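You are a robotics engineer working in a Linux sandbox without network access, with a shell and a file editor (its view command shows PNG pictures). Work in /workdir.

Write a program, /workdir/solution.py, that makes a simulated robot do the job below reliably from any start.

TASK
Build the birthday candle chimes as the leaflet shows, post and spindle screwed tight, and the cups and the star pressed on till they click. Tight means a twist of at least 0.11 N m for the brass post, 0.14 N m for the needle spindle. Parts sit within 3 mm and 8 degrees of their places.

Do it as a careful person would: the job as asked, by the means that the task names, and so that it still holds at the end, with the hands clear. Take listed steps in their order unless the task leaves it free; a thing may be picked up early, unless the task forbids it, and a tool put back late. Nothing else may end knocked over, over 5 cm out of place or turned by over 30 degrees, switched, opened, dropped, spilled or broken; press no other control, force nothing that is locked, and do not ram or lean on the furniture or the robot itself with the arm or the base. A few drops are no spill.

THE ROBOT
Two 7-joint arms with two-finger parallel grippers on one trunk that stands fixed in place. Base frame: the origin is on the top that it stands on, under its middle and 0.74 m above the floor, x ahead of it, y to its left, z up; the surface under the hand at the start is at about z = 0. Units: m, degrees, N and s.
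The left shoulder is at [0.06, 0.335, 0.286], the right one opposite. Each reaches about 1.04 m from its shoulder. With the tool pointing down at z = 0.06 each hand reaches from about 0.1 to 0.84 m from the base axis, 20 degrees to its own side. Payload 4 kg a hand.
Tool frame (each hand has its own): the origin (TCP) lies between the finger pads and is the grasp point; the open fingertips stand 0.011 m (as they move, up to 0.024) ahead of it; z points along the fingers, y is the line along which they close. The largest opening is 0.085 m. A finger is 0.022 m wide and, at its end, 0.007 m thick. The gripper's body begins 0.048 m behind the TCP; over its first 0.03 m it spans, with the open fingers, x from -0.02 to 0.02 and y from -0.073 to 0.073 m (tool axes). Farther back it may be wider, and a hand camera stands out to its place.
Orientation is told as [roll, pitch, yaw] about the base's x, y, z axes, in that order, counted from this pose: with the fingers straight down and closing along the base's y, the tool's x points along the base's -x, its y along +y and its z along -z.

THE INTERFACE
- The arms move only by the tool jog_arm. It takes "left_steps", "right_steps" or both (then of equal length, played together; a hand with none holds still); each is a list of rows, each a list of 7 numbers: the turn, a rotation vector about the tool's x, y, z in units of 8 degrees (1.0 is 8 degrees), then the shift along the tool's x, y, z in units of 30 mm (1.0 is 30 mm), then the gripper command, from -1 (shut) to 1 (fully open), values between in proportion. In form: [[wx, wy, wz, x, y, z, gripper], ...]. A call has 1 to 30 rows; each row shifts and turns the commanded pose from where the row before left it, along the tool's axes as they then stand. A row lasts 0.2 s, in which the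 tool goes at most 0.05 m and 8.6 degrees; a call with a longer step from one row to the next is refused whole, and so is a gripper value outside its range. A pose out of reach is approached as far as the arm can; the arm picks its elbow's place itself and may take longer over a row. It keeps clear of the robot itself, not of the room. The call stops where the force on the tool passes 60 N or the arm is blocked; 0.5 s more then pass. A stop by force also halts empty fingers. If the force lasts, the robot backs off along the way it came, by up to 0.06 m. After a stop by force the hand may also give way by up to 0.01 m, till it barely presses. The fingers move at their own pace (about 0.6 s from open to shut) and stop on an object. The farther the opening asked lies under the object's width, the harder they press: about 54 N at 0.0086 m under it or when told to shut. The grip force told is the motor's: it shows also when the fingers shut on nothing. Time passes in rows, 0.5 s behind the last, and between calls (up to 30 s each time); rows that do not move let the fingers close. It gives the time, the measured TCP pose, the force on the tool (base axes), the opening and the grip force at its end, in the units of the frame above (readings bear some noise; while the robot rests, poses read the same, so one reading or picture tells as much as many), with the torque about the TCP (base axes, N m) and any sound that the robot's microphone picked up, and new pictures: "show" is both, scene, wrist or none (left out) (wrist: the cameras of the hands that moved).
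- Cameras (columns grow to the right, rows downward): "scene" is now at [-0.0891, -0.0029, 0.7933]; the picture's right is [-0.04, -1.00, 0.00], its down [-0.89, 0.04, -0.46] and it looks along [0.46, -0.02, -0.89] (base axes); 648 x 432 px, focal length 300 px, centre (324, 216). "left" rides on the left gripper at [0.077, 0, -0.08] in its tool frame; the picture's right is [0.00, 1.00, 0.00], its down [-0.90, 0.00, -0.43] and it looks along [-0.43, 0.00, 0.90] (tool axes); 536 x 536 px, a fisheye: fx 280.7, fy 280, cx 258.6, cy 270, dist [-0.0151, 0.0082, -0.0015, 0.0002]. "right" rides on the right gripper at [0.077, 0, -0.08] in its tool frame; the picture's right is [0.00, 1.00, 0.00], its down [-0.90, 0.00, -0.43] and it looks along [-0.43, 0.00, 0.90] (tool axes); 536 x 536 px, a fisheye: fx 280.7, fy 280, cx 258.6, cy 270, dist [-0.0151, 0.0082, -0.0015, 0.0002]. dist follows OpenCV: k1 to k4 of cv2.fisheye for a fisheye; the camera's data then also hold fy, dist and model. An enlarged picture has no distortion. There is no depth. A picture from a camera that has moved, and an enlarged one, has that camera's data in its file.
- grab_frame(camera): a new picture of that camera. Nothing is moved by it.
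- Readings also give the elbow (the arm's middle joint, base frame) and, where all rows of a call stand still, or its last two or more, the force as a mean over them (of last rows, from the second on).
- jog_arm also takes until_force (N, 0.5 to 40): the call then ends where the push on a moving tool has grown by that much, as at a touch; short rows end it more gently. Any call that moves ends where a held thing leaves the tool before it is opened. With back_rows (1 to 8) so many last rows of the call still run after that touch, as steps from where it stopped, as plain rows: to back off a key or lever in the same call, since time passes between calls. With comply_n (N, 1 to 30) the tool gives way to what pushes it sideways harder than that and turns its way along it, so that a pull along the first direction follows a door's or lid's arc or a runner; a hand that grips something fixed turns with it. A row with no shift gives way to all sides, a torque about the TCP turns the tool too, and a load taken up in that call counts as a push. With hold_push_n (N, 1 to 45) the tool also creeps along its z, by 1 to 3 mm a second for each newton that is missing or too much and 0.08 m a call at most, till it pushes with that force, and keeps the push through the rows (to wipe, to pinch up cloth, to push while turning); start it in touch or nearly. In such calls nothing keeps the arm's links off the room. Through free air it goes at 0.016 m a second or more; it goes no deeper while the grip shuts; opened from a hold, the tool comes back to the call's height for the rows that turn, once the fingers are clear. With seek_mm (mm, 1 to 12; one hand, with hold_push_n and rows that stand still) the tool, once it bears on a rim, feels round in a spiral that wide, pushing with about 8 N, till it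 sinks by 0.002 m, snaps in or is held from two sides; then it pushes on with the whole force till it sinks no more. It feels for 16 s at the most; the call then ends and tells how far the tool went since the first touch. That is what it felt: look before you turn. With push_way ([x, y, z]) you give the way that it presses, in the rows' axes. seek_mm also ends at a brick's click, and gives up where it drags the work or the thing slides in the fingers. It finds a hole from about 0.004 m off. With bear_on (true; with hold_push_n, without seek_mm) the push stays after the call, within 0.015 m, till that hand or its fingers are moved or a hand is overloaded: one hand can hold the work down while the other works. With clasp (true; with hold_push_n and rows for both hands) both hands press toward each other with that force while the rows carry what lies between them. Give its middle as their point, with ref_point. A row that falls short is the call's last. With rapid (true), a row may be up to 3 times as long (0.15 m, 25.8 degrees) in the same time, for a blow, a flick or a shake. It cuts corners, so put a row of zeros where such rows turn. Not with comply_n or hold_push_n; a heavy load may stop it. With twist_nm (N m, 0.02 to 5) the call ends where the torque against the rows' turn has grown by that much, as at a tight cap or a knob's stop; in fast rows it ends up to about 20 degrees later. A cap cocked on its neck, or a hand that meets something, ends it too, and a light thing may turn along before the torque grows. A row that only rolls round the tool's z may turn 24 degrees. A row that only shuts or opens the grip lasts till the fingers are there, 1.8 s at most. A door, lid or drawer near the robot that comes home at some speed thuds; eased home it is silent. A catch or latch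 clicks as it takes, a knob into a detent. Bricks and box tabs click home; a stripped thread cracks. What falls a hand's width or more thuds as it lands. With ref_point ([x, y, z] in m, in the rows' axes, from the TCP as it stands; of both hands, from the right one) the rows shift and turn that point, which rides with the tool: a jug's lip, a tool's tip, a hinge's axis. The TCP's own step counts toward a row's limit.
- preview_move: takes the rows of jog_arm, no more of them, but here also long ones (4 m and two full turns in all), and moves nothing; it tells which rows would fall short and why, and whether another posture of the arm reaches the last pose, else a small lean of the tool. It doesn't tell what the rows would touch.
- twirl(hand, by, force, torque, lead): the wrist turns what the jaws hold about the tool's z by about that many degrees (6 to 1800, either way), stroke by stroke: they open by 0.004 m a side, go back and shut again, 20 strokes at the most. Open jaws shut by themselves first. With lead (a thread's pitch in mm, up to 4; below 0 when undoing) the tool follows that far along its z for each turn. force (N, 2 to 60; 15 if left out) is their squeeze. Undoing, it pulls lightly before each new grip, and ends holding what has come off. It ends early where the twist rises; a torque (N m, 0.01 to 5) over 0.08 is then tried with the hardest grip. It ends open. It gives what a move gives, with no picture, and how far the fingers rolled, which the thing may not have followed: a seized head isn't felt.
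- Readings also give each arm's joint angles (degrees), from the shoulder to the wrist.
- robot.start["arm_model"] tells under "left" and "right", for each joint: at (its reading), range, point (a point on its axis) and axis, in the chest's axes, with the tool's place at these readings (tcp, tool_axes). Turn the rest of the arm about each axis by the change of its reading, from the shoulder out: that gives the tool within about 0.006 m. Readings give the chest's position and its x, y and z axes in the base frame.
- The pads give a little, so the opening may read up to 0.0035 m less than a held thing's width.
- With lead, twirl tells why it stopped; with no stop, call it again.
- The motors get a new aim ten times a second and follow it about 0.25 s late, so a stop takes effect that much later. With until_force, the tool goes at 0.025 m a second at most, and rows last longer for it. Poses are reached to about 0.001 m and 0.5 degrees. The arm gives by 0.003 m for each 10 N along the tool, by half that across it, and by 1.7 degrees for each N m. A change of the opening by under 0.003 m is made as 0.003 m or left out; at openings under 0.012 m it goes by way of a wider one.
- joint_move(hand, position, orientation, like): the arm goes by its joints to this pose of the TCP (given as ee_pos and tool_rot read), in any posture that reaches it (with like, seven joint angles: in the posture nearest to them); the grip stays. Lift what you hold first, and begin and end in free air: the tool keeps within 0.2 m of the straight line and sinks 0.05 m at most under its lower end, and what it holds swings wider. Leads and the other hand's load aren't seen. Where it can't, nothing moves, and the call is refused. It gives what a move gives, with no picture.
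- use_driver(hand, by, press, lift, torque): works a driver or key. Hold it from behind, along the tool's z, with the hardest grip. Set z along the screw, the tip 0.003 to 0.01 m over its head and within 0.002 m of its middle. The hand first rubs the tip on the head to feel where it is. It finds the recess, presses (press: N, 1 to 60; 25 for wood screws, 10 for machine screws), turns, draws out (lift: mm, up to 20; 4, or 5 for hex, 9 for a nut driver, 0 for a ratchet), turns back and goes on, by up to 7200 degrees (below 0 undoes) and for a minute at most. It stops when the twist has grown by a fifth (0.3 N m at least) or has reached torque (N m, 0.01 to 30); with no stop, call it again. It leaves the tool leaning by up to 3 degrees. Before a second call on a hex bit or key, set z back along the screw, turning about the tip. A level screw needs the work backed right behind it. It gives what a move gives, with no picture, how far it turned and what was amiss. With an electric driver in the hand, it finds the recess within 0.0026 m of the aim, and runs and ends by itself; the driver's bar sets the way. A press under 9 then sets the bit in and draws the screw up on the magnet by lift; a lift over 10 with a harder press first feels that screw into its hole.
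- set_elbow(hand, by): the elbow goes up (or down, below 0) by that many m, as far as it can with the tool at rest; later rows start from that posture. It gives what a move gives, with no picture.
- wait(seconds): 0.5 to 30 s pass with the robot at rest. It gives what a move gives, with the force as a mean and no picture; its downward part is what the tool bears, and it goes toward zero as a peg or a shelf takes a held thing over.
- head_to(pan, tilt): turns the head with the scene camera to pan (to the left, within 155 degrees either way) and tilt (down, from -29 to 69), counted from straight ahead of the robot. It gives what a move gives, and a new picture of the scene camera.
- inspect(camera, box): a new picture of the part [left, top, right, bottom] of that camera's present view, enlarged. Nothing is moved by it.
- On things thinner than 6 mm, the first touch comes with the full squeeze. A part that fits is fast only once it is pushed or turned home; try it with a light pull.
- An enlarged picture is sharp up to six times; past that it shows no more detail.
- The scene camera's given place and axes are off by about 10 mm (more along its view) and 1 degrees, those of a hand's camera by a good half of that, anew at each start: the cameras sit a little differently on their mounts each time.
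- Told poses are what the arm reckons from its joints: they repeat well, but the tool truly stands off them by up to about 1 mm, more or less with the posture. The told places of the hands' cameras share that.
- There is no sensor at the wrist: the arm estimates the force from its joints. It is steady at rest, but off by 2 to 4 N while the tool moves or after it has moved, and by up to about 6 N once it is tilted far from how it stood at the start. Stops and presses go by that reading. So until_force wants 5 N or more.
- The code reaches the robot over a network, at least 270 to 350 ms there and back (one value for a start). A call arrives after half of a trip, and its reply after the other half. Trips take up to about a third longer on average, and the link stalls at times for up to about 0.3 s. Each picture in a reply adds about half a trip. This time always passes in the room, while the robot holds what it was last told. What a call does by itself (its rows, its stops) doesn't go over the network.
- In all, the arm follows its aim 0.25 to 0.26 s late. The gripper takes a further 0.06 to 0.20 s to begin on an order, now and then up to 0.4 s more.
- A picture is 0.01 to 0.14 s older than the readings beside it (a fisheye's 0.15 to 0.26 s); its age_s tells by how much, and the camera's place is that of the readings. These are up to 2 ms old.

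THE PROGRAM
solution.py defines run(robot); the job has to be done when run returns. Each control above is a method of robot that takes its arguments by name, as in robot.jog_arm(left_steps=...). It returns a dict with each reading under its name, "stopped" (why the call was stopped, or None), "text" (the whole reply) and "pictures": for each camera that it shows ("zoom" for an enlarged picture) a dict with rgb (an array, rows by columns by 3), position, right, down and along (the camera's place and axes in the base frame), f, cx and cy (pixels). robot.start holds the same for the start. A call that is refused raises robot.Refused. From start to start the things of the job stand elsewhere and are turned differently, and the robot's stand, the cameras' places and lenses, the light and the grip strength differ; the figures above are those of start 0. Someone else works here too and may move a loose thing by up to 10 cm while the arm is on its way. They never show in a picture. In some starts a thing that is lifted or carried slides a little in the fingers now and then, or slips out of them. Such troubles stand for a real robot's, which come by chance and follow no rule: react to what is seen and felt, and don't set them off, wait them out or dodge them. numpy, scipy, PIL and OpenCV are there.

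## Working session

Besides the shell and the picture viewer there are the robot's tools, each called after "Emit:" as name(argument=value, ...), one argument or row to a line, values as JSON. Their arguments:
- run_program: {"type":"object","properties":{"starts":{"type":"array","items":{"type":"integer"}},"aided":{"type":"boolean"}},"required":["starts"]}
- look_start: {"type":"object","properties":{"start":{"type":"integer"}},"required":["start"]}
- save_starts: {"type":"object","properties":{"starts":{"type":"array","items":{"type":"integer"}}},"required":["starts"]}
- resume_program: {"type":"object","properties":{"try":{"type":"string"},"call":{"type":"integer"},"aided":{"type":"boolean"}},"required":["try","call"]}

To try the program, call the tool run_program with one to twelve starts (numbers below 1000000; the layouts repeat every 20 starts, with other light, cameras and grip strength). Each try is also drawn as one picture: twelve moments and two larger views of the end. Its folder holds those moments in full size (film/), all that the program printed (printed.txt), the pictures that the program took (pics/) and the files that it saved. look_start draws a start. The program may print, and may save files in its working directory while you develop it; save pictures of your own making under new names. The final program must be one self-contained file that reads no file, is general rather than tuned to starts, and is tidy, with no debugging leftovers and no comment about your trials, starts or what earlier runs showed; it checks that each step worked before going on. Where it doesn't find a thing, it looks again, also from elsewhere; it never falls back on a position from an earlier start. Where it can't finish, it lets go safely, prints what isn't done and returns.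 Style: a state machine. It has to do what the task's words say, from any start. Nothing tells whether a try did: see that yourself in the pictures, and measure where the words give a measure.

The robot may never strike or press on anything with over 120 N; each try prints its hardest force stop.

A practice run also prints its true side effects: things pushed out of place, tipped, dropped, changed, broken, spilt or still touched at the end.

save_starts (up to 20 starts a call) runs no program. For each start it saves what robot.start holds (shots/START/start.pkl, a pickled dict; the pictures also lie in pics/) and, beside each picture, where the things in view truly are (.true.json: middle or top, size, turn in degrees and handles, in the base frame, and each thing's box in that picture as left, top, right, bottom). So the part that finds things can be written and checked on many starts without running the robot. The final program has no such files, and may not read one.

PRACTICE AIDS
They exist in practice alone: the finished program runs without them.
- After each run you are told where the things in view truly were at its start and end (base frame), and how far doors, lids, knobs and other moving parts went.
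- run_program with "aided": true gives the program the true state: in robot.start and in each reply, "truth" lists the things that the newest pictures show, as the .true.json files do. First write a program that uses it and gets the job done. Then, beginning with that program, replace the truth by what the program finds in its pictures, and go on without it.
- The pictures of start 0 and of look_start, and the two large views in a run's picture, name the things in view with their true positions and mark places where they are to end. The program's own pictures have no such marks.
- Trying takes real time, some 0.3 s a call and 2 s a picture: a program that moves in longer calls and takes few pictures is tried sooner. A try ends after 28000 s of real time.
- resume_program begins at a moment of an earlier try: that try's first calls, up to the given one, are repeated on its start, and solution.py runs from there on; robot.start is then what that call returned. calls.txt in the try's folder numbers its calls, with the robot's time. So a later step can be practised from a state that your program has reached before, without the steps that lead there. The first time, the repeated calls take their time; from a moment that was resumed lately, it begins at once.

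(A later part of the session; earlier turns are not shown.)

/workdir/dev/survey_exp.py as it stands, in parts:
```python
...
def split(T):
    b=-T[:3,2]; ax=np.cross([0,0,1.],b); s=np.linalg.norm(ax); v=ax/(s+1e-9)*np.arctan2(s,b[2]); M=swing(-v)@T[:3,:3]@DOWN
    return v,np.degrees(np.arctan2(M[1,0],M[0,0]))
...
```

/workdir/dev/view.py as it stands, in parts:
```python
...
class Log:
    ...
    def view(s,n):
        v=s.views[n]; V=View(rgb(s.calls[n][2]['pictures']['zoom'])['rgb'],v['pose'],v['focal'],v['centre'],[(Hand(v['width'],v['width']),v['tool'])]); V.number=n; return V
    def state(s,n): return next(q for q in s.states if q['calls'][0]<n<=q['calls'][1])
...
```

Emit:
run_program(
  starts=[80,81,82,83,84,85,86,87,88,89,90,91],
  aided=true,
)

```text
start 80: the program ran to its end; ended at 1341 s after 730 calls; force stops 0; side effects: none; picture: runs/029_start80/film.png
truly, at the start (base frame, m): blue chime base middle [0.216, 0.05, 0.019], turned 171.0 degrees; red chime candle middle [0.358, 0.387, 0.051], turned -88.0 degrees; red chime candle middle [0.361, 0.327, 0.051], turned -88.0 degrees; red chime candle middle [0.363, 0.267, 0.051], turned -88.0 degrees; red chime candle middle [0.365, 0.207, 0.051], turned -88.0 degrees; steel bell bracket middle [0.256, -0.177, 0.039], turned -97.0 degrees; copper bell middle [0.468, -0.134, 0.016], turned 99.0 degrees; copper bell middle [0.199, -0.207, 0.016], turned 64.0 degrees; brass vane wheel middle [0.416, -0.301, 0.053], turned -91.0 degrees; brass candle cup middle [0.197, 0.421, 0.017], turned 106.0 degrees; brass candle cup middle [0.348, 0.437, 0.015], turned -27.0 degrees; brass candle cup middle [0.182, 0.217, 0.017], turned 95.0 degrees; brass candle cup middle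 [0.441, 0.328, 0.017], turned -118.0 degrees; brass post middle [0.346, -0.143, 0.061], turned -97.0 degrees; needle spindle middle [0.234, -0.419, 0.008], turned 11.0 degrees; yellow star middle [0.313, -0.151, 0.018], turned 92.0 degrees
truly, at the end (base frame, m): blue chime base middle [0.217, 0.06, 0.019], turned 168.0 degrees; red chime candle middle [0.167, 0.027, 0.071], turned 178.0 degrees; red chime candle middle [0.251, 0.01, 0.071], turned -144.0 degrees; red chime candle middle [0.268, 0.093, 0.071], turned -130.0 degrees; red chime candle middle [0.184, 0.109, 0.071], turned -130.0 degrees; steel bell bracket middle [0.218, 0.06, 0.123], turned -101.0 degrees; copper bell middle [0.209, 0.017, 0.124], turned -151.0 degrees; copper bell middle [0.226, 0.103, 0.124], turned 87.0 degrees; brass vane wheel middle [0.217, 0.06, 0.175], turned -11.0 degrees; brass candle cup middle [0.267, 0.093, 0.03], turned 123.0 degrees; brass candle cup middle [0.167, 0.027, 0.03], turned -5.0 degrees; brass candle cup middle [0.25, 0.01, 0.03], turned 68.0 degrees; brass candle cup middle [0.184, 0.11, 0.03], turned -160.0 degrees; brass post middle [0.217, 0.06, 0.075], turned -63.0 degrees; needle spindle middle [0.217, 0.06, 0.158], turned 36.0 degrees; yellow star middle [0.218, 0.059, 0.238], turned -101.0 degrees
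tighten: the spindle is not where it was
pick: the bell has left the fingers
end 1341s pos1 cup4 can4 bra1 spi1 bel2 whe1 sta1

start 81: the program ran to its end; ended at 1323 s after 729 calls; force stops 0; side effects: none; picture: runs/029_start81/film.png
truly, at the start (base frame, m): blue chime base middle [0.384, -0.153, 0.019], turned -97.0 degrees; red chime candle middle [0.318, 0.194, 0.051], turned -108.0 degrees; red chime candle middle [0.3, 0.137, 0.051], turned -108.0 degrees; red chime candle middle [0.281, 0.08, 0.051], turned -108.0 degrees; red chime candle middle [0.262, 0.023, 0.051], turned -108.0 degrees; steel bell bracket middle [0.25, -0.353, 0.039], turned -91.0 degrees; copper bell middle [0.25, -0.198, 0.01], turned -64.0 degrees; copper bell middle [0.413, -0.422, 0.022], turned 28.0 degrees; brass vane wheel middle [0.365, -0.531, 0.053], turned -17.0 degrees; brass candle cup middle [0.478, 0.099, 0.017], turned -126.0 degrees; brass candle cup middle [0.14, 0.068, 0.015], turned -120.0 degrees; brass candle cup middle [0.235, -0.046, 0.017], turned -103.0 degrees; brass candle cup middle [0.375, 0.229, 0.017], turned 147.0 degrees; brass post middle [0.336, -0.31, 0.061], turned -91.0 degrees; needle spindle middle [0.185, -0.224, 0.008], turned -82.0 degrees; yellow star middle [0.209, -0.277, 0.006], turned -60.0 degrees
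truly, at the end (base frame, m): blue chime base middle [0.382, -0.152, 0.019], turned -101.0 degrees; red chime candle middle [0.332, -0.186, 0.071], turned -134.0 degrees; red chime candle middle [0.348, -0.102, 0.071], turned -133.0 degrees; red chime candle middle [0.416, -0.202, 0.071], turned -149.0 degrees; red chime candle middle [0.431, -0.118, 0.071], turned -163.0 degrees; steel bell bracket middle [0.382, -0.152, 0.123], turned -100.0 degrees; copper bell middle [0.374, -0.195, 0.124], turned -44.0 degrees; copper bell middle [0.389, -0.109, 0.124], turned 62.0 degrees; brass vane wheel middle [0.382, -0.152, 0.175], turned 171.0 degrees; brass candle cup middle [0.348, -0.103, 0.03], turned -137.0 degrees; brass candle cup middle [0.416, -0.202, 0.03], turned -166.0 degrees; brass candle cup middle [0.431, -0.118, 0.03], turned -145.0 degrees; brass candle cup middle [0.332, -0.186, 0.03], turned 89.0 degrees; brass post middle [0.382, -0.152, 0.075], turned -72.0 degrees; needle spindle middle [0.382, -0.152, 0.158], turned 117.0 degrees; yellow star middle [0.382, -0.151, 0.238], turned 81.0 degrees
carry: the cup has left the fingers
end 1323s pos1 cup4 can4 bra1 spi1 bel2 whe1 sta1

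start 82: the program ran to its end; ended at 1528 s after 804 calls; force stops 0; side effects: none; picture: runs/029_start82/film.png
truly, at the start (base frame, m): blue chime base middle [0.219, -0.095, 0.019], turned -86.0 degrees; red chime candle middle [0.317, 0.223, 0.051], turned -96.0 degrees; red chime candle middle [0.31, 0.163, 0.051], turned -96.0 degrees; red chime candle middle [0.304, 0.104, 0.051], turned -96.0 degrees; red chime candle middle [0.297, 0.044, 0.051], turned -96.0 degrees; steel bell bracket middle [0.206, -0.344, 0.039], turned -94.0 degrees; copper bell middle [0.117, -0.255, 0.01], turned -47.0 degrees; copper bell middle [0.139, -0.501, 0.01], turned 93.0 degrees; brass vane wheel middle [0.313, -0.471, 0.065], turned -94.0 degrees; brass candle cup middle [0.208, 0.321, 0.017], turned -61.0 degrees; brass candle cup middle [0.362, 0.141, 0.017], turned -92.0 degrees; brass candle cup middle [0.426, 0.146, 0.017], turned -23.0 degrees; brass candle cup middle [0.137, 0.097, 0.017], turned 0.0 degrees; brass post middle [0.294, -0.305, 0.061], turned -94.0 degrees; needle spindle middle [0.415, -0.465, 0.015], turned 34.0 degrees; yellow star middle [0.444, -0.068, 0.006], turned 131.0 degrees
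truly, at the end (base frame, m): blue chime base middle [0.22, -0.094, 0.019], turned -96.0 degrees; red chime candle middle [0.182, -0.048, 0.071], turned -148.0 degrees; red chime candle middle [0.258, -0.14, 0.071], turned -124.0 degrees; red chime candle middle [0.266, -0.056, 0.071], turned -123.0 degrees; red chime candle middle [0.174, -0.132, 0.071], turned -118.0 degrees; steel bell bracket middle [0.22, -0.094, 0.123], turned -95.0 degrees; copper bell middle [0.224, -0.05, 0.124], turned -9.0 degrees; copper bell middle [0.216, -0.138, 0.124], turned -107.0 degrees; brass vane wheel middle [0.22, -0.094, 0.175], turned 84.0 degrees; brass candle cup middle [0.173, -0.132, 0.03], turned -48.0 degrees; brass candle cup middle [0.182, -0.048, 0.03], turned -126.0 degrees; brass candle cup middle [0.258, -0.141, 0.03], turned -59.0 degrees; brass candle cup middle [0.266, -0.056, 0.03], turned -35.0 degrees; brass post middle [0.22, -0.094, 0.075], turned -40.0 degrees; needle spindle middle [0.22, -0.094, 0.158], turned 1.0 degrees; yellow star middle [0.22, -0.095, 0.238], turned 85.0 degrees
end 1528s pos1 cup4 can4 bra1 spi1 bel2 whe1 sta1

start 83: the program ran to its end; ended at 1431 s after 789 calls; force stops 0; side effects: none; picture: runs/029_start83/film.png
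truly, at the start (base frame, m): blue chime base middle [0.211, 0.054, 0.019], turned 87.0 degrees; red chime candle middle [0.33, 0.4, 0.051], turned -112.0 degrees; red chime candle middle [0.308, 0.344, 0.051], turned -112.0 degrees; red chime candle middle [0.286, 0.288, 0.051], turned -112.0 degrees; red chime candle middle [0.264, 0.233, 0.051], turned -112.0 degrees; steel bell bracket middle [0.267, -0.176, 0.039], turned -98.0 degrees; copper bell middle [0.224, -0.334, 0.022], turned 9.0 degrees; copper bell middle [0.417, -0.176, 0.022], turned -155.0 degrees; brass vane wheel middle [0.44, -0.333, 0.053], turned 98.0 degrees; brass candle cup middle [0.45, 0.141, 0.017], turned 121.0 degrees; brass candle cup middle [0.161, 0.332, 0.015], turned -101.0 degrees; brass candle cup middle [0.43, 0.304, 0.017], turned 169.0 degrees; brass candle cup middle [0.428, 0.396, 0.017], turned 89.0 degrees; brass post middle [0.358, -0.143, 0.061], turned -98.0 degrees; needle spindle middle [0.383, 0.117, 0.008], turned 77.0 degrees; yellow star middle [0.157, -0.297, 0.006], turned 162.0 degrees
truly, at the end (base frame, m): blue chime base middle [0.213, 0.054, 0.019], turned 85.0 degrees; red chime candle middle [0.175, 0.099, 0.071], turned 154.0 degrees; red chime candle middle [0.168, 0.015, 0.071], turned -148.0 degrees; red chime candle middle [0.259, 0.092, 0.071], turned -177.0 degrees; red chime candle middle [0.252, 0.008, 0.071], turned -146.0 degrees; steel bell bracket middle [0.214, 0.054, 0.123], turned -96.0 degrees; copper bell middle [0.209, 0.01, 0.124], turned 46.0 degrees; copper bell middle [0.218, 0.097, 0.124], turned -145.0 degrees; brass vane wheel middle [0.214, 0.054, 0.175], turned 175.0 degrees; brass candle cup middle [0.175, 0.099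, 0.03], turned 86.0 degrees; brass candle cup middle [0.252, 0.008, 0.03], turned -94.0 degrees; brass candle cup middle [0.168, 0.015, 0.03], turned 90.0 degrees; brass candle cup middle [0.259, 0.092, 0.03], turned 10.0 degrees; brass post middle [0.213, 0.054, 0.075], turned -88.0 degrees; needle spindle middle [0.213, 0.054, 0.158], turned -78.0 degrees; yellow star middle [0.214, 0.055, 0.238], turned -95.0 degrees
pick: the star has left the fingers
insert: the star does not go in
end 1430s pos1 cup4 can4 bra1 spi1 bel2 whe1 sta1

start 84: the program ran to its end; ended at 1303 s after 709 calls; force stops 0; side effects: none; picture: runs/029_start84/film.png
truly, at the start (base frame, m): blue chime base middle [0.177, 0.052, 0.019], turned -156.0 degrees; red chime candle middle [0.359, 0.39, 0.051], turned -90.0 degrees; red chime candle middle [0.359, 0.33, 0.051], turned -90.0 degrees; red chime candle middle [0.359, 0.27, 0.051], turned -90.0 degrees; red chime candle middle [0.359, 0.21, 0.051], turned -90.0 degrees; steel bell bracket middle [0.265, -0.16, 0.039], turned -87.0 degrees; copper bell middle [0.174, -0.361, 0.01], turned -22.0 degrees; copper bell middle [0.19, -0.187, 0.01], turned 82.0 degrees; brass vane wheel middle [0.448, -0.286, 0.053], turned -25.0 degrees; brass candle cup middle [0.369, 0.462, 0.017], turned -161.0 degrees; brass candle cup middle [0.417, 0.383, 0.017], turned 46.0 degrees; brass candle cup middle [0.418, 0.271, 0.017], turned -8.0 degrees; brass candle cup middle [0.209, 0.453, 0.017], turned -16.0 degrees; brass post middle [0.347, -0.111, 0.061], turned -87.0 degrees; needle spindle middle [0.471, 0.19, 0.008], turned 9.0 degrees; yellow star middle [0.394, -0.106, 0.018], turned 71.0 degrees
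truly, at the end (base frame, m): blue chime base middle [0.177, 0.054, 0.019], turned -156.0 degrees; red chime candle middle [0.156, -0.001, 0.071], turned 174.0 degrees; red chime candle middle [0.234, 0.033, 0.071], turned -158.0 degrees; red chime candle middle [0.121, 0.076, 0.071], turned -171.0 degrees; red chime candle middle [0.199, 0.111, 0.071], turned -128.0 degrees; steel bell bracket middle [0.178, 0.054, 0.123], turned -59.0 degrees; copper bell middle [0.156, 0.092, 0.124], turned -114.0 degrees; copper bell middle [0.2, 0.016, 0.124], turned 98.0 degrees; brass vane wheel middle [0.177, 0.054, 0.175], turned -59.0 degrees; brass candle cup middle [0.233, 0.033, 0.03], turned -33.0 degrees; brass candle cup middle [0.121, 0.076, 0.03], turned 54.0 degrees; brass candle cup middle [0.199, 0.11, 0.03], turned -53.0 degrees; brass candle cup middle [0.156, -0.002, 0.03], turned -67.0 degrees; brass post middle [0.177, 0.054, 0.075], turned -71.0 degrees; needle spindle middle [0.177, 0.054, 0.158], turned 62.0 degrees; yellow star middle [0.178, 0.054, 0.238], turned 121.0 degrees
insert: the bell has left the fingers
end 1303s pos1 cup4 can4 bra1 spi1 bel2 whe1 sta1

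start 85: the program ran to its end; ended at 1289 s after 734 calls; force stops 0; side effects: none; picture: runs/029_start85/film.png
truly, at the start (base frame, m): blue chime base middle [0.253, 0.047, 0.019], turned -178.0 degrees; red chime candle middle [0.315, 0.37, 0.051], turned -90.0 degrees; red chime candle middle [0.315, 0.31, 0.051], turned -90.0 degrees; red chime candle middle [0.314, 0.25, 0.051], turned -90.0 degrees; red chime candle middle [0.314, 0.19, 0.051], turned -90.0 degrees; steel bell bracket middle [0.209, -0.15, 0.039], turned -90.0 degrees; copper bell middle [0.344, -0.133, 0.022], turned 177.0 degrees; copper bell middle [0.287, -0.386, 0.01], turned 158.0 degrees; brass vane wheel middle [0.39, -0.309, 0.053], turned 12.0 degrees; brass candle cup middle [0.419, 0.294, 0.017], turned -105.0 degrees; brass candle cup middle [0.408, 0.372, 0.017], turned -105.0 degrees; brass candle cup middle [0.154, 0.245, 0.017], turned -159.0 degrees; brass candle cup middle [0.18, 0.478, 0.017], turned 45.0 degrees; brass post middle [0.294, -0.105, 0.061], turned -90.0 degrees; needle spindle middle [0.138, -0.107, 0.008], turned -123.0 degrees; yellow star middle [0.19, -0.318, 0.018], turned 149.0 degrees
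truly, at the end (base frame, m): blue chime base middle [0.25, 0.051, 0.019], turned 142.0 degrees; red chime candle middle [0.19, 0.043, 0.071], turned 142.0 degrees; red chime candle middle [0.242, 0.11, 0.071], turned 157.0 degrees; red chime candle middle [0.309, 0.059, 0.071], turned -173.0 degrees; red chime candle middle [0.257, -0.008, 0.071], turned -172.0 degrees; steel bell bracket middle [0.25, 0.051, 0.123], turned -128.0 degrees; copper bell middle [0.277, 0.086, 0.124], turned 170.0 degrees; copper bell middle [0.223, 0.017, 0.124], turned 149.0 degrees; brass vane wheel middle [0.249, 0.051, 0.175], turned 46.0 degrees; brass candle cup middle [0.242, 0.111, 0.03], turned 129.0 degrees; brass candle cup middle [0.309, 0.059, 0.03], turned -62.0 degrees; brass candle cup middle [0.257, -0.008, 0.03], turned 105.0 degrees; brass candle cup middle [0.19, 0.044, 0.03], turned 39.0 degrees; brass post middle [0.25, 0.051, 0.075], turned -142.0 degrees; needle spindle middle [0.25, 0.051, 0.158], turned 19.0 degrees; yellow star middle [0.249, 0.052, 0.238], turned -127.0 degrees
carry: the cup has left the fingers
end 1289s pos1 cup4 can4 bra1 spi1 bel2 whe1 sta1

start 86: the program ran to its end; ended at 1563 s after 825 calls; force stops 0; side effects: none; picture: runs/029_start86/film.png
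truly, at the start (base frame, m): blue chime base middle [0.358, -0.059, 0.019], turned -14.0 degrees; red chime candle middle [0.36, 0.279, 0.051], turned -89.0 degrees; red chime candle middle [0.361, 0.219, 0.051], turned -89.0 degrees; red chime candle middle [0.363, 0.159, 0.051], turned -89.0 degrees; red chime candle middle [0.364, 0.099, 0.051], turned -89.0 degrees; steel bell bracket middle [0.247, -0.25, 0.039], turned -90.0 degrees; copper bell middle [0.174, -0.321, 0.01], turned 173.0 degrees; copper bell middle [0.404, -0.252, 0.022], turned 160.0 degrees; brass vane wheel middle [0.181, -0.43, 0.053], turned 94.0 degrees; brass candle cup middle [0.225, 0.326, 0.017], turned -155.0 degrees; brass candle cup middle [0.214, 0.257, 0.017], turned 90.0 degrees; brass candle cup middle [0.295, 0.35, 0.017], turned 9.0 degrees; brass candle cup middle [0.419, 0.143, 0.017], turned -121.0 degrees; brass post middle [0.332, -0.204, 0.06], turned -90.0 degrees; needle spindle middle [0.336, -0.326, 0.02], turned -9.0 degrees; yellow star middle [0.206, -0.068, 0.006], turned 65.0 degrees
truly, at the end (base frame, m): blue chime base middle [0.353, -0.059, 0.019], turned -17.0 degrees; red chime candle middle [0.301, -0.087, 0.071], turned -127.0 degrees; red chime candle middle [0.325, -0.006, 0.071], turned -119.0 degrees; red chime candle middle [0.381, -0.112, 0.071], turned -107.0 degrees; red chime candle middle [0.406, -0.03, 0.071], turned -106.0 degrees; steel bell bracket middle [0.353, -0.059, 0.123], turned -107.0 degrees; copper bell middle [0.34, -0.101, 0.124], turned -172.0 degrees; copper bell middle [0.366, -0.018, 0.124], turned 176.0 degrees; brass vane wheel middle [0.353, -0.059, 0.175], turned 26.0 degrees; brass candle cup middle [0.381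, -0.112, 0.03], turned -46.0 degrees; brass candle cup middle [0.325, -0.006, 0.03], turned 60.0 degrees; brass candle cup middle [0.3, -0.087, 0.03], turned 11.0 degrees; brass candle cup middle [0.406, -0.031, 0.03], turned -123.0 degrees; brass post middle [0.353, -0.059, 0.075], turned -87.0 degrees; needle spindle middle [0.353, -0.059, 0.158], turned -40.0 degrees; yellow star middle [0.355, -0.058, 0.238], turned -108.0 degrees
approach: the cup is no longer there
pick: the cup has left the fingers
pick: the cup has left the fingers
end 1563s pos1 cup4 can4 bra1 spi1 bel2 whe1 sta1

start 87: the program ran to its end; ended at 1592 s after 895 calls; force stops 0; side effects: none; picture: runs/029_start87/film.png
truly, at the start (base frame, m): blue chime base middle [0.314, -0.05, 0.019], turned -90.0 degrees; red chime candle middle [0.353, 0.308, 0.051], turned -90.0 degrees; red chime candle middle [0.353, 0.248, 0.051], turned -90.0 degrees; red chime candle middle [0.353, 0.188, 0.051], turned -90.0 degrees; red chime candle middle [0.353, 0.128, 0.051], turned -90.0 degrees; steel bell bracket middle [0.295, -0.251, 0.039], turned -90.0 degrees; copper bell middle [0.179, -0.147, 0.01], turned 155.0 degrees; copper bell middle [0.178, -0.344, 0.01], turned 5.0 degrees; brass vane wheel middle [0.405, -0.425, 0.053], turned -76.0 degrees; brass candle cup middle [0.194, -0.016, 0.017], turned -71.0 degrees; brass candle cup middle [0.434, 0.252, 0.017], turned -131.0 degrees; brass candle cup middle [0.431, 0.317, 0.017], turned -42.0 degrees; brass candle cup middle [0.192, 0.298, 0.017], turned -154.0 degrees; brass post middle [0.38, -0.206, 0.061], turned -90.0 degrees; needle spindle middle [0.438, -0.006, 0.008], turned -3.0 degrees; yellow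 star middle [0.451, -0.273, 0.018], turned -165.0 degrees
truly, at the end (base frame, m): blue chime base middle [0.307, -0.05, 0.019], turned -94.0 degrees; red chime candle middle [0.352, -0.011, 0.071], turned -138.0 degrees; red chime candle middle [0.267, -0.004, 0.071], turned -137.0 degrees; red chime candle middle [0.346, -0.095, 0.071], turned -124.0 degrees; red chime candle middle [0.261, -0.089, 0.071], turned -124.0 degrees; steel bell bracket middle [0.307, -0.05, 0.123], turned -94.0 degrees; copper bell middle [0.304, -0.095, 0.124], turned 166.0 degrees; copper bell middle [0.31, -0.007, 0.124], turned 28.0 degrees; brass vane wheel middle [0.307, -0.049, 0.175], turned -3.0 degrees; brass candle cup middle [0.352, -0.01, 0.03], turned -88.0 degrees; brass candle cup middle [0.268, -0.004, 0.03], turned -177.0 degrees; brass candle cup middle [0.261, -0.089, 0.03], turned -110.0 degrees; brass candle cup middle [0.346, -0.095, 0.03], turned -171.0 degrees; brass post middle [0.307, -0.05, 0.075], turned -79.0 degrees; needle spindle middle [0.307, -0.05, 0.158], turned -10.0 degrees; yellow star middle [0.071, -0.011, 0.006], turned -55.0 degrees
approach: the left arm has no room to go on
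approach: the bell is no longer there
insert: the star has left the fingers
find: no star lies where one was expected
find: no star lies where one was expected
find: no star lies where one was expected
approach: the star is no longer there
find: no star lies where one was expected
Not done: star, 1 of 1.
end 1592s pos1 cup4 can4 bra1 spi1 bel2 whe1 sta0

start 88: the program ran to its end; ended at 1300 s after 725 calls; force stops 0; side effects: none; picture: runs/029_start88/film.png
truly, at the start (base frame, m): blue chime base middle [0.258, 0.05, 0.019], turned 83.0 degrees; red chime candle middle [0.39, 0.424, 0.051], turned -94.0 degrees; red chime candle middle [0.386, 0.365, 0.051], turned -94.0 degrees; red chime candle middle [0.382, 0.305, 0.051], turned -94.0 degrees; red chime candle middle [0.378, 0.245, 0.051], turned -94.0 degrees; steel bell bracket middle [0.275, -0.171, 0.039], turned -87.0 degrees; copper bell middle [0.196, -0.193, 0.01], turned -118.0 degrees; copper bell middle [0.18, -0.093, 0.01], turned -175.0 degrees; brass vane wheel middle [0.37, -0.371, 0.053], turned 8.0 degrees; brass candle cup middle [0.439, 0.307, 0.015], turned -140.0 degrees; brass candle cup middle [0.205, 0.373, 0.017], turned -177.0 degrees; brass candle cup middle [0.178, 0.222, 0.017], turned -2.0 degrees; brass candle cup middle [0.431, 0.071, 0.017], turned -64.0 degrees; brass post middle [0.357, -0.122, 0.061], turned -87.0 degrees; needle spindle middle [0.171, -0.231, 0.008], turned 107.0 degrees; yellow star middle [0.439, -0.006, 0.006], turned -54.0 degrees
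truly, at the end (base frame, m): blue chime base middle [0.258, 0.049, 0.019], turned 82.0 degrees; red chime candle middle [0.294, 0.001, 0.071], turned -177.0 degrees; red chime candle middle [0.306, 0.084, 0.071], turned -161.0 degrees; red chime candle middle [0.21, 0.013, 0.071], turned -162.0 degrees; red chime candle middle [0.222, 0.097, 0.071], turned -133.0 degrees; steel bell bracket middle [0.259, 0.049, 0.123], turned -97.0 degrees; copper bell middle [0.264, 0.093, 0.124], turned -108.0 degrees; copper bell middle [0.253, 0.006, 0.124], turned -152.0 degrees; brass vane wheel middle [0.258, 0.049, 0.175], turned 173.0 degrees; brass candle cup middle [0.306, 0.085, 0.03], turned 99.0 degrees; brass candle cup middle [0.294, 0.001, 0.03], turned -29.0 degrees; brass candle cup middle [0.21, 0.013, 0.03], turned 5.0 degrees; brass candle cup middle [0.222, 0.097, 0.03], turned -117.0 degrees; brass post middle [0.258, 0.049, 0.075], turned -80.0 degrees; needle spindle middle [0.258, 0.049, 0.158], turned -77.0 degrees; yellow star middle [0.259, 0.05, 0.238], turned 83.0 degrees
approach: the cup is no longer there
end 1300s pos1 cup4 can4 bra1 spi1 bel2 whe1 sta1

start 89: the program ran to its end; ended at 1335 s after 728 calls; force stops 0; side effects: none; picture: runs/029_start89/film.png
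truly, at the start (base frame, m): blue chime base middle [0.194, 0.044, 0.019], turned 171.0 degrees; red chime candle middle [0.377, 0.369, 0.051], turned -92.0 degrees; red chime candle middle [0.374, 0.309, 0.051], turned -92.0 degrees; red chime candle middle [0.372, 0.249, 0.051], turned -92.0 degrees; red chime candle middle [0.37, 0.189, 0.051], turned -92.0 degrees; steel bell bracket middle [0.284, -0.156, 0.039], turned -96.0 degrees; copper bell middle [0.192, -0.159, 0.01], turned -33.0 degrees; copper bell middle [0.209, -0.323, 0.01], turned 40.0 degrees; brass vane wheel middle [0.385, -0.356, 0.053], turned 22.0 degrees; brass candle cup middle [0.173, 0.218, 0.017], turned 164.0 degrees; brass candle cup middle [0.378, 0.058, 0.017], turned -4.0 degrees; brass candle cup middle [0.202, 0.382, 0.017], turned 121.0 degrees; brass candle cup middle [0.37, 0.469, 0.017], turned 171.0 degrees; brass post middle [0.373, -0.12, 0.061], turned -96.0 degrees; needle spindle middle [0.402, -0.195, 0.02], turned -49.0 degrees; yellow star middle [0.411, -0.05, 0.006], turned 6.0 degrees
truly, at the end (base frame, m): blue chime base middle [0.193, 0.044, 0.019], turned 171.0 degrees; red chime candle middle [0.228, -0.004, 0.071], turned 170.0 degrees; red chime candle middle [0.145, 0.009, 0.071], turned 168.0 degrees; red chime candle middle [0.242, 0.079, 0.071], turned -161.0 degrees; red chime candle middle [0.158, 0.092, 0.071], turned -146.0 degrees; steel bell bracket middle [0.193, 0.044, 0.123], turned -99.0 degrees; copper bell middle [0.2, 0.087, 0.124], turned -12.0 degrees; copper bell middle [0.187, 0.0, 0.124], turned 90.0 degrees; brass vane wheel middle [0.193, 0.044, 0.175], turned 82.0 degrees; brass candle cup middle [0.144, 0.009, 0.03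], turned 124.0 degrees; brass candle cup middle [0.158, 0.093, 0.03], turned 83.0 degrees; brass candle cup middle [0.228, -0.004, 0.03], turned 22.0 degrees; brass candle cup middle [0.242, 0.079, 0.03], turned -49.0 degrees; brass post middle [0.193, 0.044, 0.075], turned -75.0 degrees; needle spindle middle [0.193, 0.044, 0.158], turned -60.0 degrees; yellow star middle [0.194, 0.044, 0.238], turned -98.0 degrees
approach: the cup is no longer there
end 1335s pos1 cup4 can4 bra1 spi1 bel2 whe1 sta1

start 90: the program ran to its end; ended at 1575 s after 876 calls; force stops 0; side effects: none; picture: runs/029_start90/film.png
truly, at the start (base frame, m): blue chime base middle [0.239, -0.099, 0.019], turned -94.0 degrees; red chime candle middle [0.306, 0.244, 0.051], turned -94.0 degrees; red chime candle middle [0.302, 0.185, 0.051], turned -94.0 degrees; red chime candle middle [0.298, 0.125, 0.051], turned -94.0 degrees; red chime candle middle [0.295, 0.065, 0.051], turned -94.0 degrees; steel bell bracket middle [0.186, -0.293, 0.039], turned -91.0 degrees; copper bell middle [0.37, -0.207, 0.01], turned -170.0 degrees; copper bell middle [0.428, -0.374, 0.01], turned 180.0 degrees; brass vane wheel middle [0.327, -0.478, 0.053], turned -13.0 degrees; brass candle cup middle [0.381, 0.063, 0.017], turned 151.0 degrees; brass candle cup middle [0.117, 0.095, 0.017], turned -23.0 degrees; brass candle cup middle [0.398, -0.116, 0.017], turned 44.0 degrees; brass candle cup middle [0.212, 0.338, 0.017], turned -138.0 degrees; brass post middle [0.272, -0.25, 0.061], turned -91.0 degrees; needle spindle middle [0.283, -0.323, 0.02], turned -6.0 degrees; yellow star middle [0.199, -0.532, 0.006], turned -127.0 degrees
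truly, at the end (base frame, m): blue chime base middle [0.237, -0.099, 0.019], turned -96.0 degrees; red chime candle middle [0.2, -0.052, 0.071], turned -145.0 degrees; red chime candle middle [0.284, -0.062, 0.071], turned -129.0 degrees; red chime candle middle [0.191, -0.136, 0.071], turned -131.0 degrees; red chime candle middle [0.275, -0.146, 0.071], turned -116.0 degrees; steel bell bracket middle [0.238, -0.099, 0.123], turned -95.0 degrees; copper bell middle [0.241, -0.056, 0.124], turned -129.0 degrees; copper bell middle [0.234, -0.143, 0.124], turned -95.0 degrees; brass vane wheel middle [0.237, -0.099, 0.175], turned 85.0 degrees; brass candle cup middle [0.275, -0.146, 0.03], turned 173.0 degrees; brass candle cup middle [0.2, -0.052, 0.03], turned 30.0 degrees; brass candle cup middle [0.284, -0.061, 0.03], turned 113.0 degrees; brass candle cup middle [0.191, -0.136, 0.03], turned -130.0 degrees; brass post middle [0.237, -0.099, 0.075], turned -83.0 degrees; needle spindle middle [0.237, -0.099, 0.158], turned -57.0 degrees; yellow star middle [0.391, 0.114, 0.006], turned 157.0 degrees
pick: the fingers closed to 38 mm instead of 42 mm
find: no star lies where one was expected
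approach: the star is no longer there
find: no star lies where one was expected
find: no star lies where one was expected
Not done: star, 1 of 1.
end 1575s pos1 cup4 can4 bra1 spi1 bel2 whe1 sta0

start 91: the program ran to its end; ended at 1504 s after 793 calls; force stops 0; side effects: none; picture: runs/029_start91/film.png
truly, at the start (base frame, m): blue chime base middle [0.286, -0.03, 0.019], turned -177.0 degrees; red chime candle middle [0.359, 0.29, 0.051], turned -90.0 degrees; red chime candle middle [0.359, 0.23, 0.051], turned -90.0 degrees; red chime candle middle [0.359, 0.17, 0.051], turned -90.0 degrees; red chime candle middle [0.359, 0.11, 0.051], turned -90.0 degrees; steel bell bracket middle [0.269, -0.274, 0.039], turned -86.0 degrees; copper bell middle [0.189, -0.315, 0.01], turned -25.0 degrees; copper bell middle [0.166, -0.398, 0.01], turned 127.0 degrees; brass vane wheel middle [0.457, -0.375, 0.053], turned 154.0 degrees; brass candle cup middle [0.443, 0.293, 0.017], turned 43.0 degrees; brass candle cup middle [0.186, 0.199, 0.017], turned 162.0 degrees; brass candle cup middle [0.207, 0.124, 0.017], turned 14.0 degrees; brass candle cup middle [0.256, 0.34, 0.015], turned 133.0 degrees; brass post middle [0.35, -0.223, 0.061], turned -86.0 degrees; needle spindle middle [0.175, -0.237, 0.008], turned -4.0 degrees; yellow star middle [0.473, 0.024, 0.006], turned 117.0 degrees
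truly, at the end (base frame, m): blue chime base middle [0.286, -0.028, 0.019], turned 179.0 degrees; red chime candle middle [0.244, 0.015, 0.071], turned -151.0 degrees; red chime candle middle [0.329, 0.013, 0.071], turned -121.0 degrees; red chime candle middle [0.328, -0.071, 0.071], turned -121.0 degrees; red chime candle middle [0.242, -0.07, 0.071], turned -120.0 degrees; steel bell bracket middle [0.286, -0.028, 0.123], turned -91.0 degrees; copper bell middle [0.287, 0.016, 0.124], turned 5.0 degrees; copper bell middle [0.285, -0.072, 0.124], turned 150.0 degrees; brass vane wheel middle [0.286, -0.028, 0.175], turned -94.0 degrees; brass candle cup middle [0.327, -0.071, 0.03], turned -18.0 degrees; brass candle cup middle [0.244, 0.015, 0.03], turned 131.0 degrees; brass candle cup middle [0.329, 0.013, 0.03], turned 59.0 degrees; brass candle cup middle [0.243, -0.07, 0.03], turned 148.0 degrees; brass post middle [0.286, -0.028, 0.075], turned -72.0 degrees; needle spindle middle [0.286, -0.028, 0.158], turned -69.0 degrees; yellow star middle [0.287, -0.028, 0.238], turned 89.0 degrees
approach: the cup is no longer there
end 1504s pos1 cup4 can4 bra1 spi1 bel2 whe1 sta1
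```

```bash
cd /workdir && export OMP_NUM_THREADS=1; cat > dev/truth.py <<'EOF'
"""truth.py RUN name first last"""
exec(open('/workdir/dev/view.py').read().split("if __name__")[0])
L=Log(sys.argv[1]); last=None; a,b=map(int,sys.argv[3:5])
for n,(name,_,r) in enumerate(L.calls):
    if a<=n<=b:
        now=[(t['centre'],t['yaw'],t['tilt']) for t in r.get('truth') or [] if sys.argv[2] in t['name'].split()[-1]]
        if now and now!=last: print(n,L.state(n)['name'] if n else '',*now); last=now
EOF
grep " star " runs/029_start87/trace.txt | head -32 | cut -c1-170; grep " star " runs/029_start90/trace.txt | head -30 | cut -c1-170; grep " star " runs/029_start83/trace.txt | cut -c1-170
```

```text
 1242 #691 r choose   star     cpu 0.0  -> FIND
 1242 #691 r find     star     cpu 1.7 sta0.59 sta0.83 sta0.83 sta0.72 sta0.83 sta0.83 sta0.72 -> PLAN
 1247 #696 l plan     star     cpu 2.0 cost 5.4 -> APPROACH
 1258 #700 l approach star     cpu 0.6 sta0.69 sta0.68 sta0.59 sta0.80 -> PICK
 1271 #705 l pick     star     cpu 0.0  -> CARRY
 1278 #708 l carry    star     cpu 0.4 bas0.57 -> INSERT
 1285 #711 l insert   star     cpu 1.0 whe0.20 whe0.25 sta0.21 sta0.19 whe0.58 whe0.20 whe0.18 -> TROUBLE the star has left the fingers
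 1298 #722 l recover  star     cpu 0.1  -> REVIEW
 1302 #724 l review   star     cpu 2.4 bas0.19 bas0.48 bas0.20 bas0.20 bas0.44 bas0.19 bas0.19 -> CHOOSE
 1306 #727 r choose   star     cpu 0.1  -> FIND
 1316 #729 r find     star     cpu 3.4 sta0.31 sta0.35 sta0.39 sta0.21 sta0.35 sta0.43 sta0.27 -> TROUBLE no star lies where one was expected
 1322 #734 r recover  star     cpu 0.0  -> REVIEW
 1329 #736 r review   star     cpu 3.1 bas0.23 bas0.53 bas0.18 bas0.23 bas0.46 bas0.20 bas0.22 -> CHOOSE
 1331 #739 r choose   star     cpu 0.0  -> SURVEY
 1331 #739 l survey   star     cpu14.9 sta0.41 sta0.30 sta0.30 sta0.29 sta0.52 sta0.51 sta0.44 -> CHOOSE
 1360 #766 r choose   star     cpu 0.1  -> FIND
 1381 #768 r find     star     cpu 2.0 sta0.12 sta0.12 sta0.10 -> TROUBLE no star lies where one was expected
 1387 #772 r recover  star     cpu 0.0  -> REVIEW
 1393 #774 r review   star     cpu 2.4 bas0.22 bas0.51 bas0.18 bas0.22 bas0.45 bas0.19 bas0.22 -> CHOOSE
 1397 #777 r choose   star     cpu 0.0  -> SURVEY
 1397 #777 l survey   star     cpu 9.3 sta0.43 sta0.43 sta0.48 sta0.35 sta0.56 sta0.45 sta0.26 -> CHOOSE
 1426 #803 r choose   star     cpu 0.1  -> FIND
 1442 #805 r find     star     cpu 3.8 sta0.45 sta0.27 sta0.35 sta0.32 sta0.20 sta0.28 sta0.18 -> TROUBLE no star lies where one was expected
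 1453 #811 r recover  star     cpu 0.0  -> REVIEW
 1461 #813 r review   star     cpu 2.3 bas0.21 bas0.53 bas0.19 bas0.22 bas0.46 bas0.19 bas0.21 -> CHOOSE
 1467 #816 r choose   star     cpu 0.0  -> SURVEY
 1467 #816 l survey   star     cpu 8.3 sta0.51 sta0.27 sta0.22 sta0.44 sta0.70 sta0.65 sta0.43 -> CHOOSE
 1494 #842 r choose   star     cpu 0.1  -> FIND
 1509 #844 r find     star     cpu 2.1 sta0.50 sta0.35 sta0.22 sta0.37 sta0.39 sta0.38 sta0.14 -> PLAN
 1513 #848 r plan     star     cpu 1.7 cost 1.8* -> APPROACH
 1513 #849 r approach star     cpu 0.8 sta0.21 sta0.16 sta0.14 sta0.03 -> TROUBLE the star is no longer there
 1523 #853 r recover  star     cpu 0.0  -> REVIEW
 1166 #645 r choose   star     cpu 0.0  -> FIND
 1166 #645 r find     star     cpu 1.4 sta0.62 sta0.85 sta0.85 sta0.75 sta0.85 sta0.85 sta0.74 -> PLAN
 1173 #650 l plan     star     cpu 1.7 cost 5.8* -> APPROACH
 1183 #654 l approach star     cpu 0.6 sta0.71 sta0.65 sta0.59 sta0.83 -> PLAN
 1196 #659 l plan     star     cpu 0.8 cost 8.5* -> APPROACH
 1196 #660 l approach star     cpu 0.8 sta0.60 sta0.59 sta0.59 sta0.82 -> PICK
 1202 #664 l pick     star     cpu 0.0  -> TROUBLE the fingers closed to 38 mm instead of 42 mm
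 1208 #666 l recover  star     cpu 0.0  -> REVIEW
 1212 #668 l review   star     cpu 2.7 bas0.26 bas0.71 bas0.25 bas0.26 bas0.68 bas0.25 bas0.25 -> CHOOSE
 1218 #671 r choose   star     cpu 0.1  -> FIND
 1228 #674 r find     star     cpu 4.6 sta0.05 sta0.34 sta0.49 sta0.38 sta0.30 sta0.36 sta0.45 -> TROUBLE no star lies where one was expected
 1239 #680 r recover  star     cpu 0.0  -> REVIEW
 1248 #682 r review   star     cpu 2.9 bas0.27 bas0.67 bas0.26 bas0.27 bas0.65 bas0.25 bas0.27 -> CHOOSE
 1254 #685 r choose   star     cpu 0.0  -> SURVEY
 1254 #685 l survey   star     cpu 7.0 sta0.42 sta0.18 sta0.53 sta0.26 sta0.37 sta0.28 sta0.23 -> CHOOSE
 1283 #711 l choose   star     cpu 0.0  -> SURVEY
 1283 #711 r survey   star     cpu 9.8 sta0.39 sta0.41 sta0.32 sta0.25 sta0.62 sta0.60 sta0.39 -> CHOOSE
 1316 #737 r choose   star     cpu 0.0  -> FIND
 1316 #737 r find     star     cpu 4.1 sta0.22 sta0.23 sta0.25 sta0.19 sta0.23 sta0.31 sta0.38 -> PLAN
 1332 #741 r plan     star     cpu 3.2 cost 16.9* -> APPROACH
 1332 #742 r approach star     cpu 0.6 sta0.30 sta0.27 sta0.26 sta0.22 -> TROUBLE the star is no longer there
 1345 #746 r recover  star     cpu 0.0  -> REVIEW
 1349 #748 r review   star     cpu 3.5 bas0.25 bas0.76 bas0.24 bas0.26 bas0.71 bas0.23 bas0.26 -> CHOOSE
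 1356 #751 r choose   star     cpu 0.0  -> FIND
 1356 #751 r find     star     cpu 4.0 sta0.28 sta0.32 sta0.33 sta0.24 sta0.32 sta0.37 sta0.30 -> TROUBLE no star lies where one was expected
 1366 #755 r recover  star     cpu 0.0  -> REVIEW
 1374 #757 r review   star     cpu 2.3 bas0.25 bas0.78 bas0.24 bas0.24 bas0.72 bas0.23 bas0.24 -> CHOOSE
 1381 #760 r choose   star     cpu 0.0  -> SURVEY
 1381 #760 l survey   star     cpu 6.8 sta0.33 sta0.61 sta0.29 sta0.30 sta0.62 sta0.61 sta0.54 -> CHOOSE
 1407 #786 l choose   star     cpu 0.0  -> FIND
 1170 #652 r choose   star     cpu 0.0  -> FIND
 1170 #652 r find     star     cpu 1.5 sta0.84 sta0.79 sta0.79 sta0.68 sta0.80 sta0.79 sta0.68 -> PLAN
 1176 #657 l plan     star     cpu 1.2 cost 7.1 -> APPROACH
 1186 #662 l approach star     cpu 0.7 sta0.54 sta0.54 sta0.46 sta0.91 -> PICK
 1199 #667 l pick     star     cpu 0.0  -> TROUBLE the star has left the fingers
 1207 #670 l recover  star     cpu 0.1  -> REVIEW
 1211 #673 l review   star     cpu 2.8 bas0.25 bas0.74 bas0.24 bas0.24 bas0.68 bas0.24 bas0.25 -> CHOOSE
 1216 #676 r choose   star     cpu 0.0  -> FIND
 1225 #678 r find     star     cpu 3.1 sta0.22 sta0.25 sta0.20 sta0.28 sta0.24 sta0.24 sta0.28 -> PLAN
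 1231 #683 r plan     star     cpu 1.1 cost 6.1 -> APPROACH
 1231 #685 r approach star     cpu 0.7 sta0.58 sta0.58 sta0.39 sta0.82 -> PICK
 1242 #689 r pick     star     cpu 0.0  -> CARRY
 1250 #692 r carry    star     cpu 0.5 bas0.72 -> INSERT
 1257 #695 r insert   star     cpu 2.4 whe0.26 whe0.25 sta0.20 sta0.26 whe0.80 whe0.27 whe0.29 -> TROUBLE the star does not go in
 1283 #717 r recover  star     cpu 0.0  -> SET_DOWN
 1286 #719 r set_down star     cpu 0.6  -> REVIEW
 1300 #724 r review   star     cpu 2.3 bas0.26 bas0.68 bas0.23 bas0.26 bas0.62 bas0.24 bas0.25 -> CHOOSE
 1305 #727 l choose   star     cpu 0.1  -> FIND
 1313 #729 l find     star     cpu 3.9 sta0.27 sta0.23 sta0.20 sta0.21 sta0.23 sta0.27 sta0.24 -> PLAN
 1325 #736 r plan     star     cpu 1.6 cost 5.7 -> APPROACH
 1336 #740 r approach star     cpu 0.8 sta0.75 sta0.75 sta0.53 sta0.80 -> PICK
 1348 #746 r pick     star     cpu 0.0  -> CARRY
 1356 #749 r carry    star     cpu 0.5 bas0.72 -> INSERT
 1376 #756 r insert   star     cpu 0.6 sta0.84 sta0.84 whe0.85 whe0.27 whe0.30 -> CHECK
 1387 #764 r check    star     cpu 0.4 sta0.87 sta0.87 sta0.87 -> CHOOSE
 1387 #765 r choose   star     cpu 0.0  -> PRESS
 1387 #765 r press    star     cpu 0.6 sta0.80 sta0.81 sta0.80 -> CHOOSE
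 1408 #777 r choose   star     cpu 0.0  -> INSPECT
 1408 #777 r inspect  star     cpu 2.2 can0.86 can0.73 can0.68 can0.55 bel0.00 bel0.90 bel0.79 -> FINISH
 1422 #786 r finish   star     cpu 0.1  -> DONE
```

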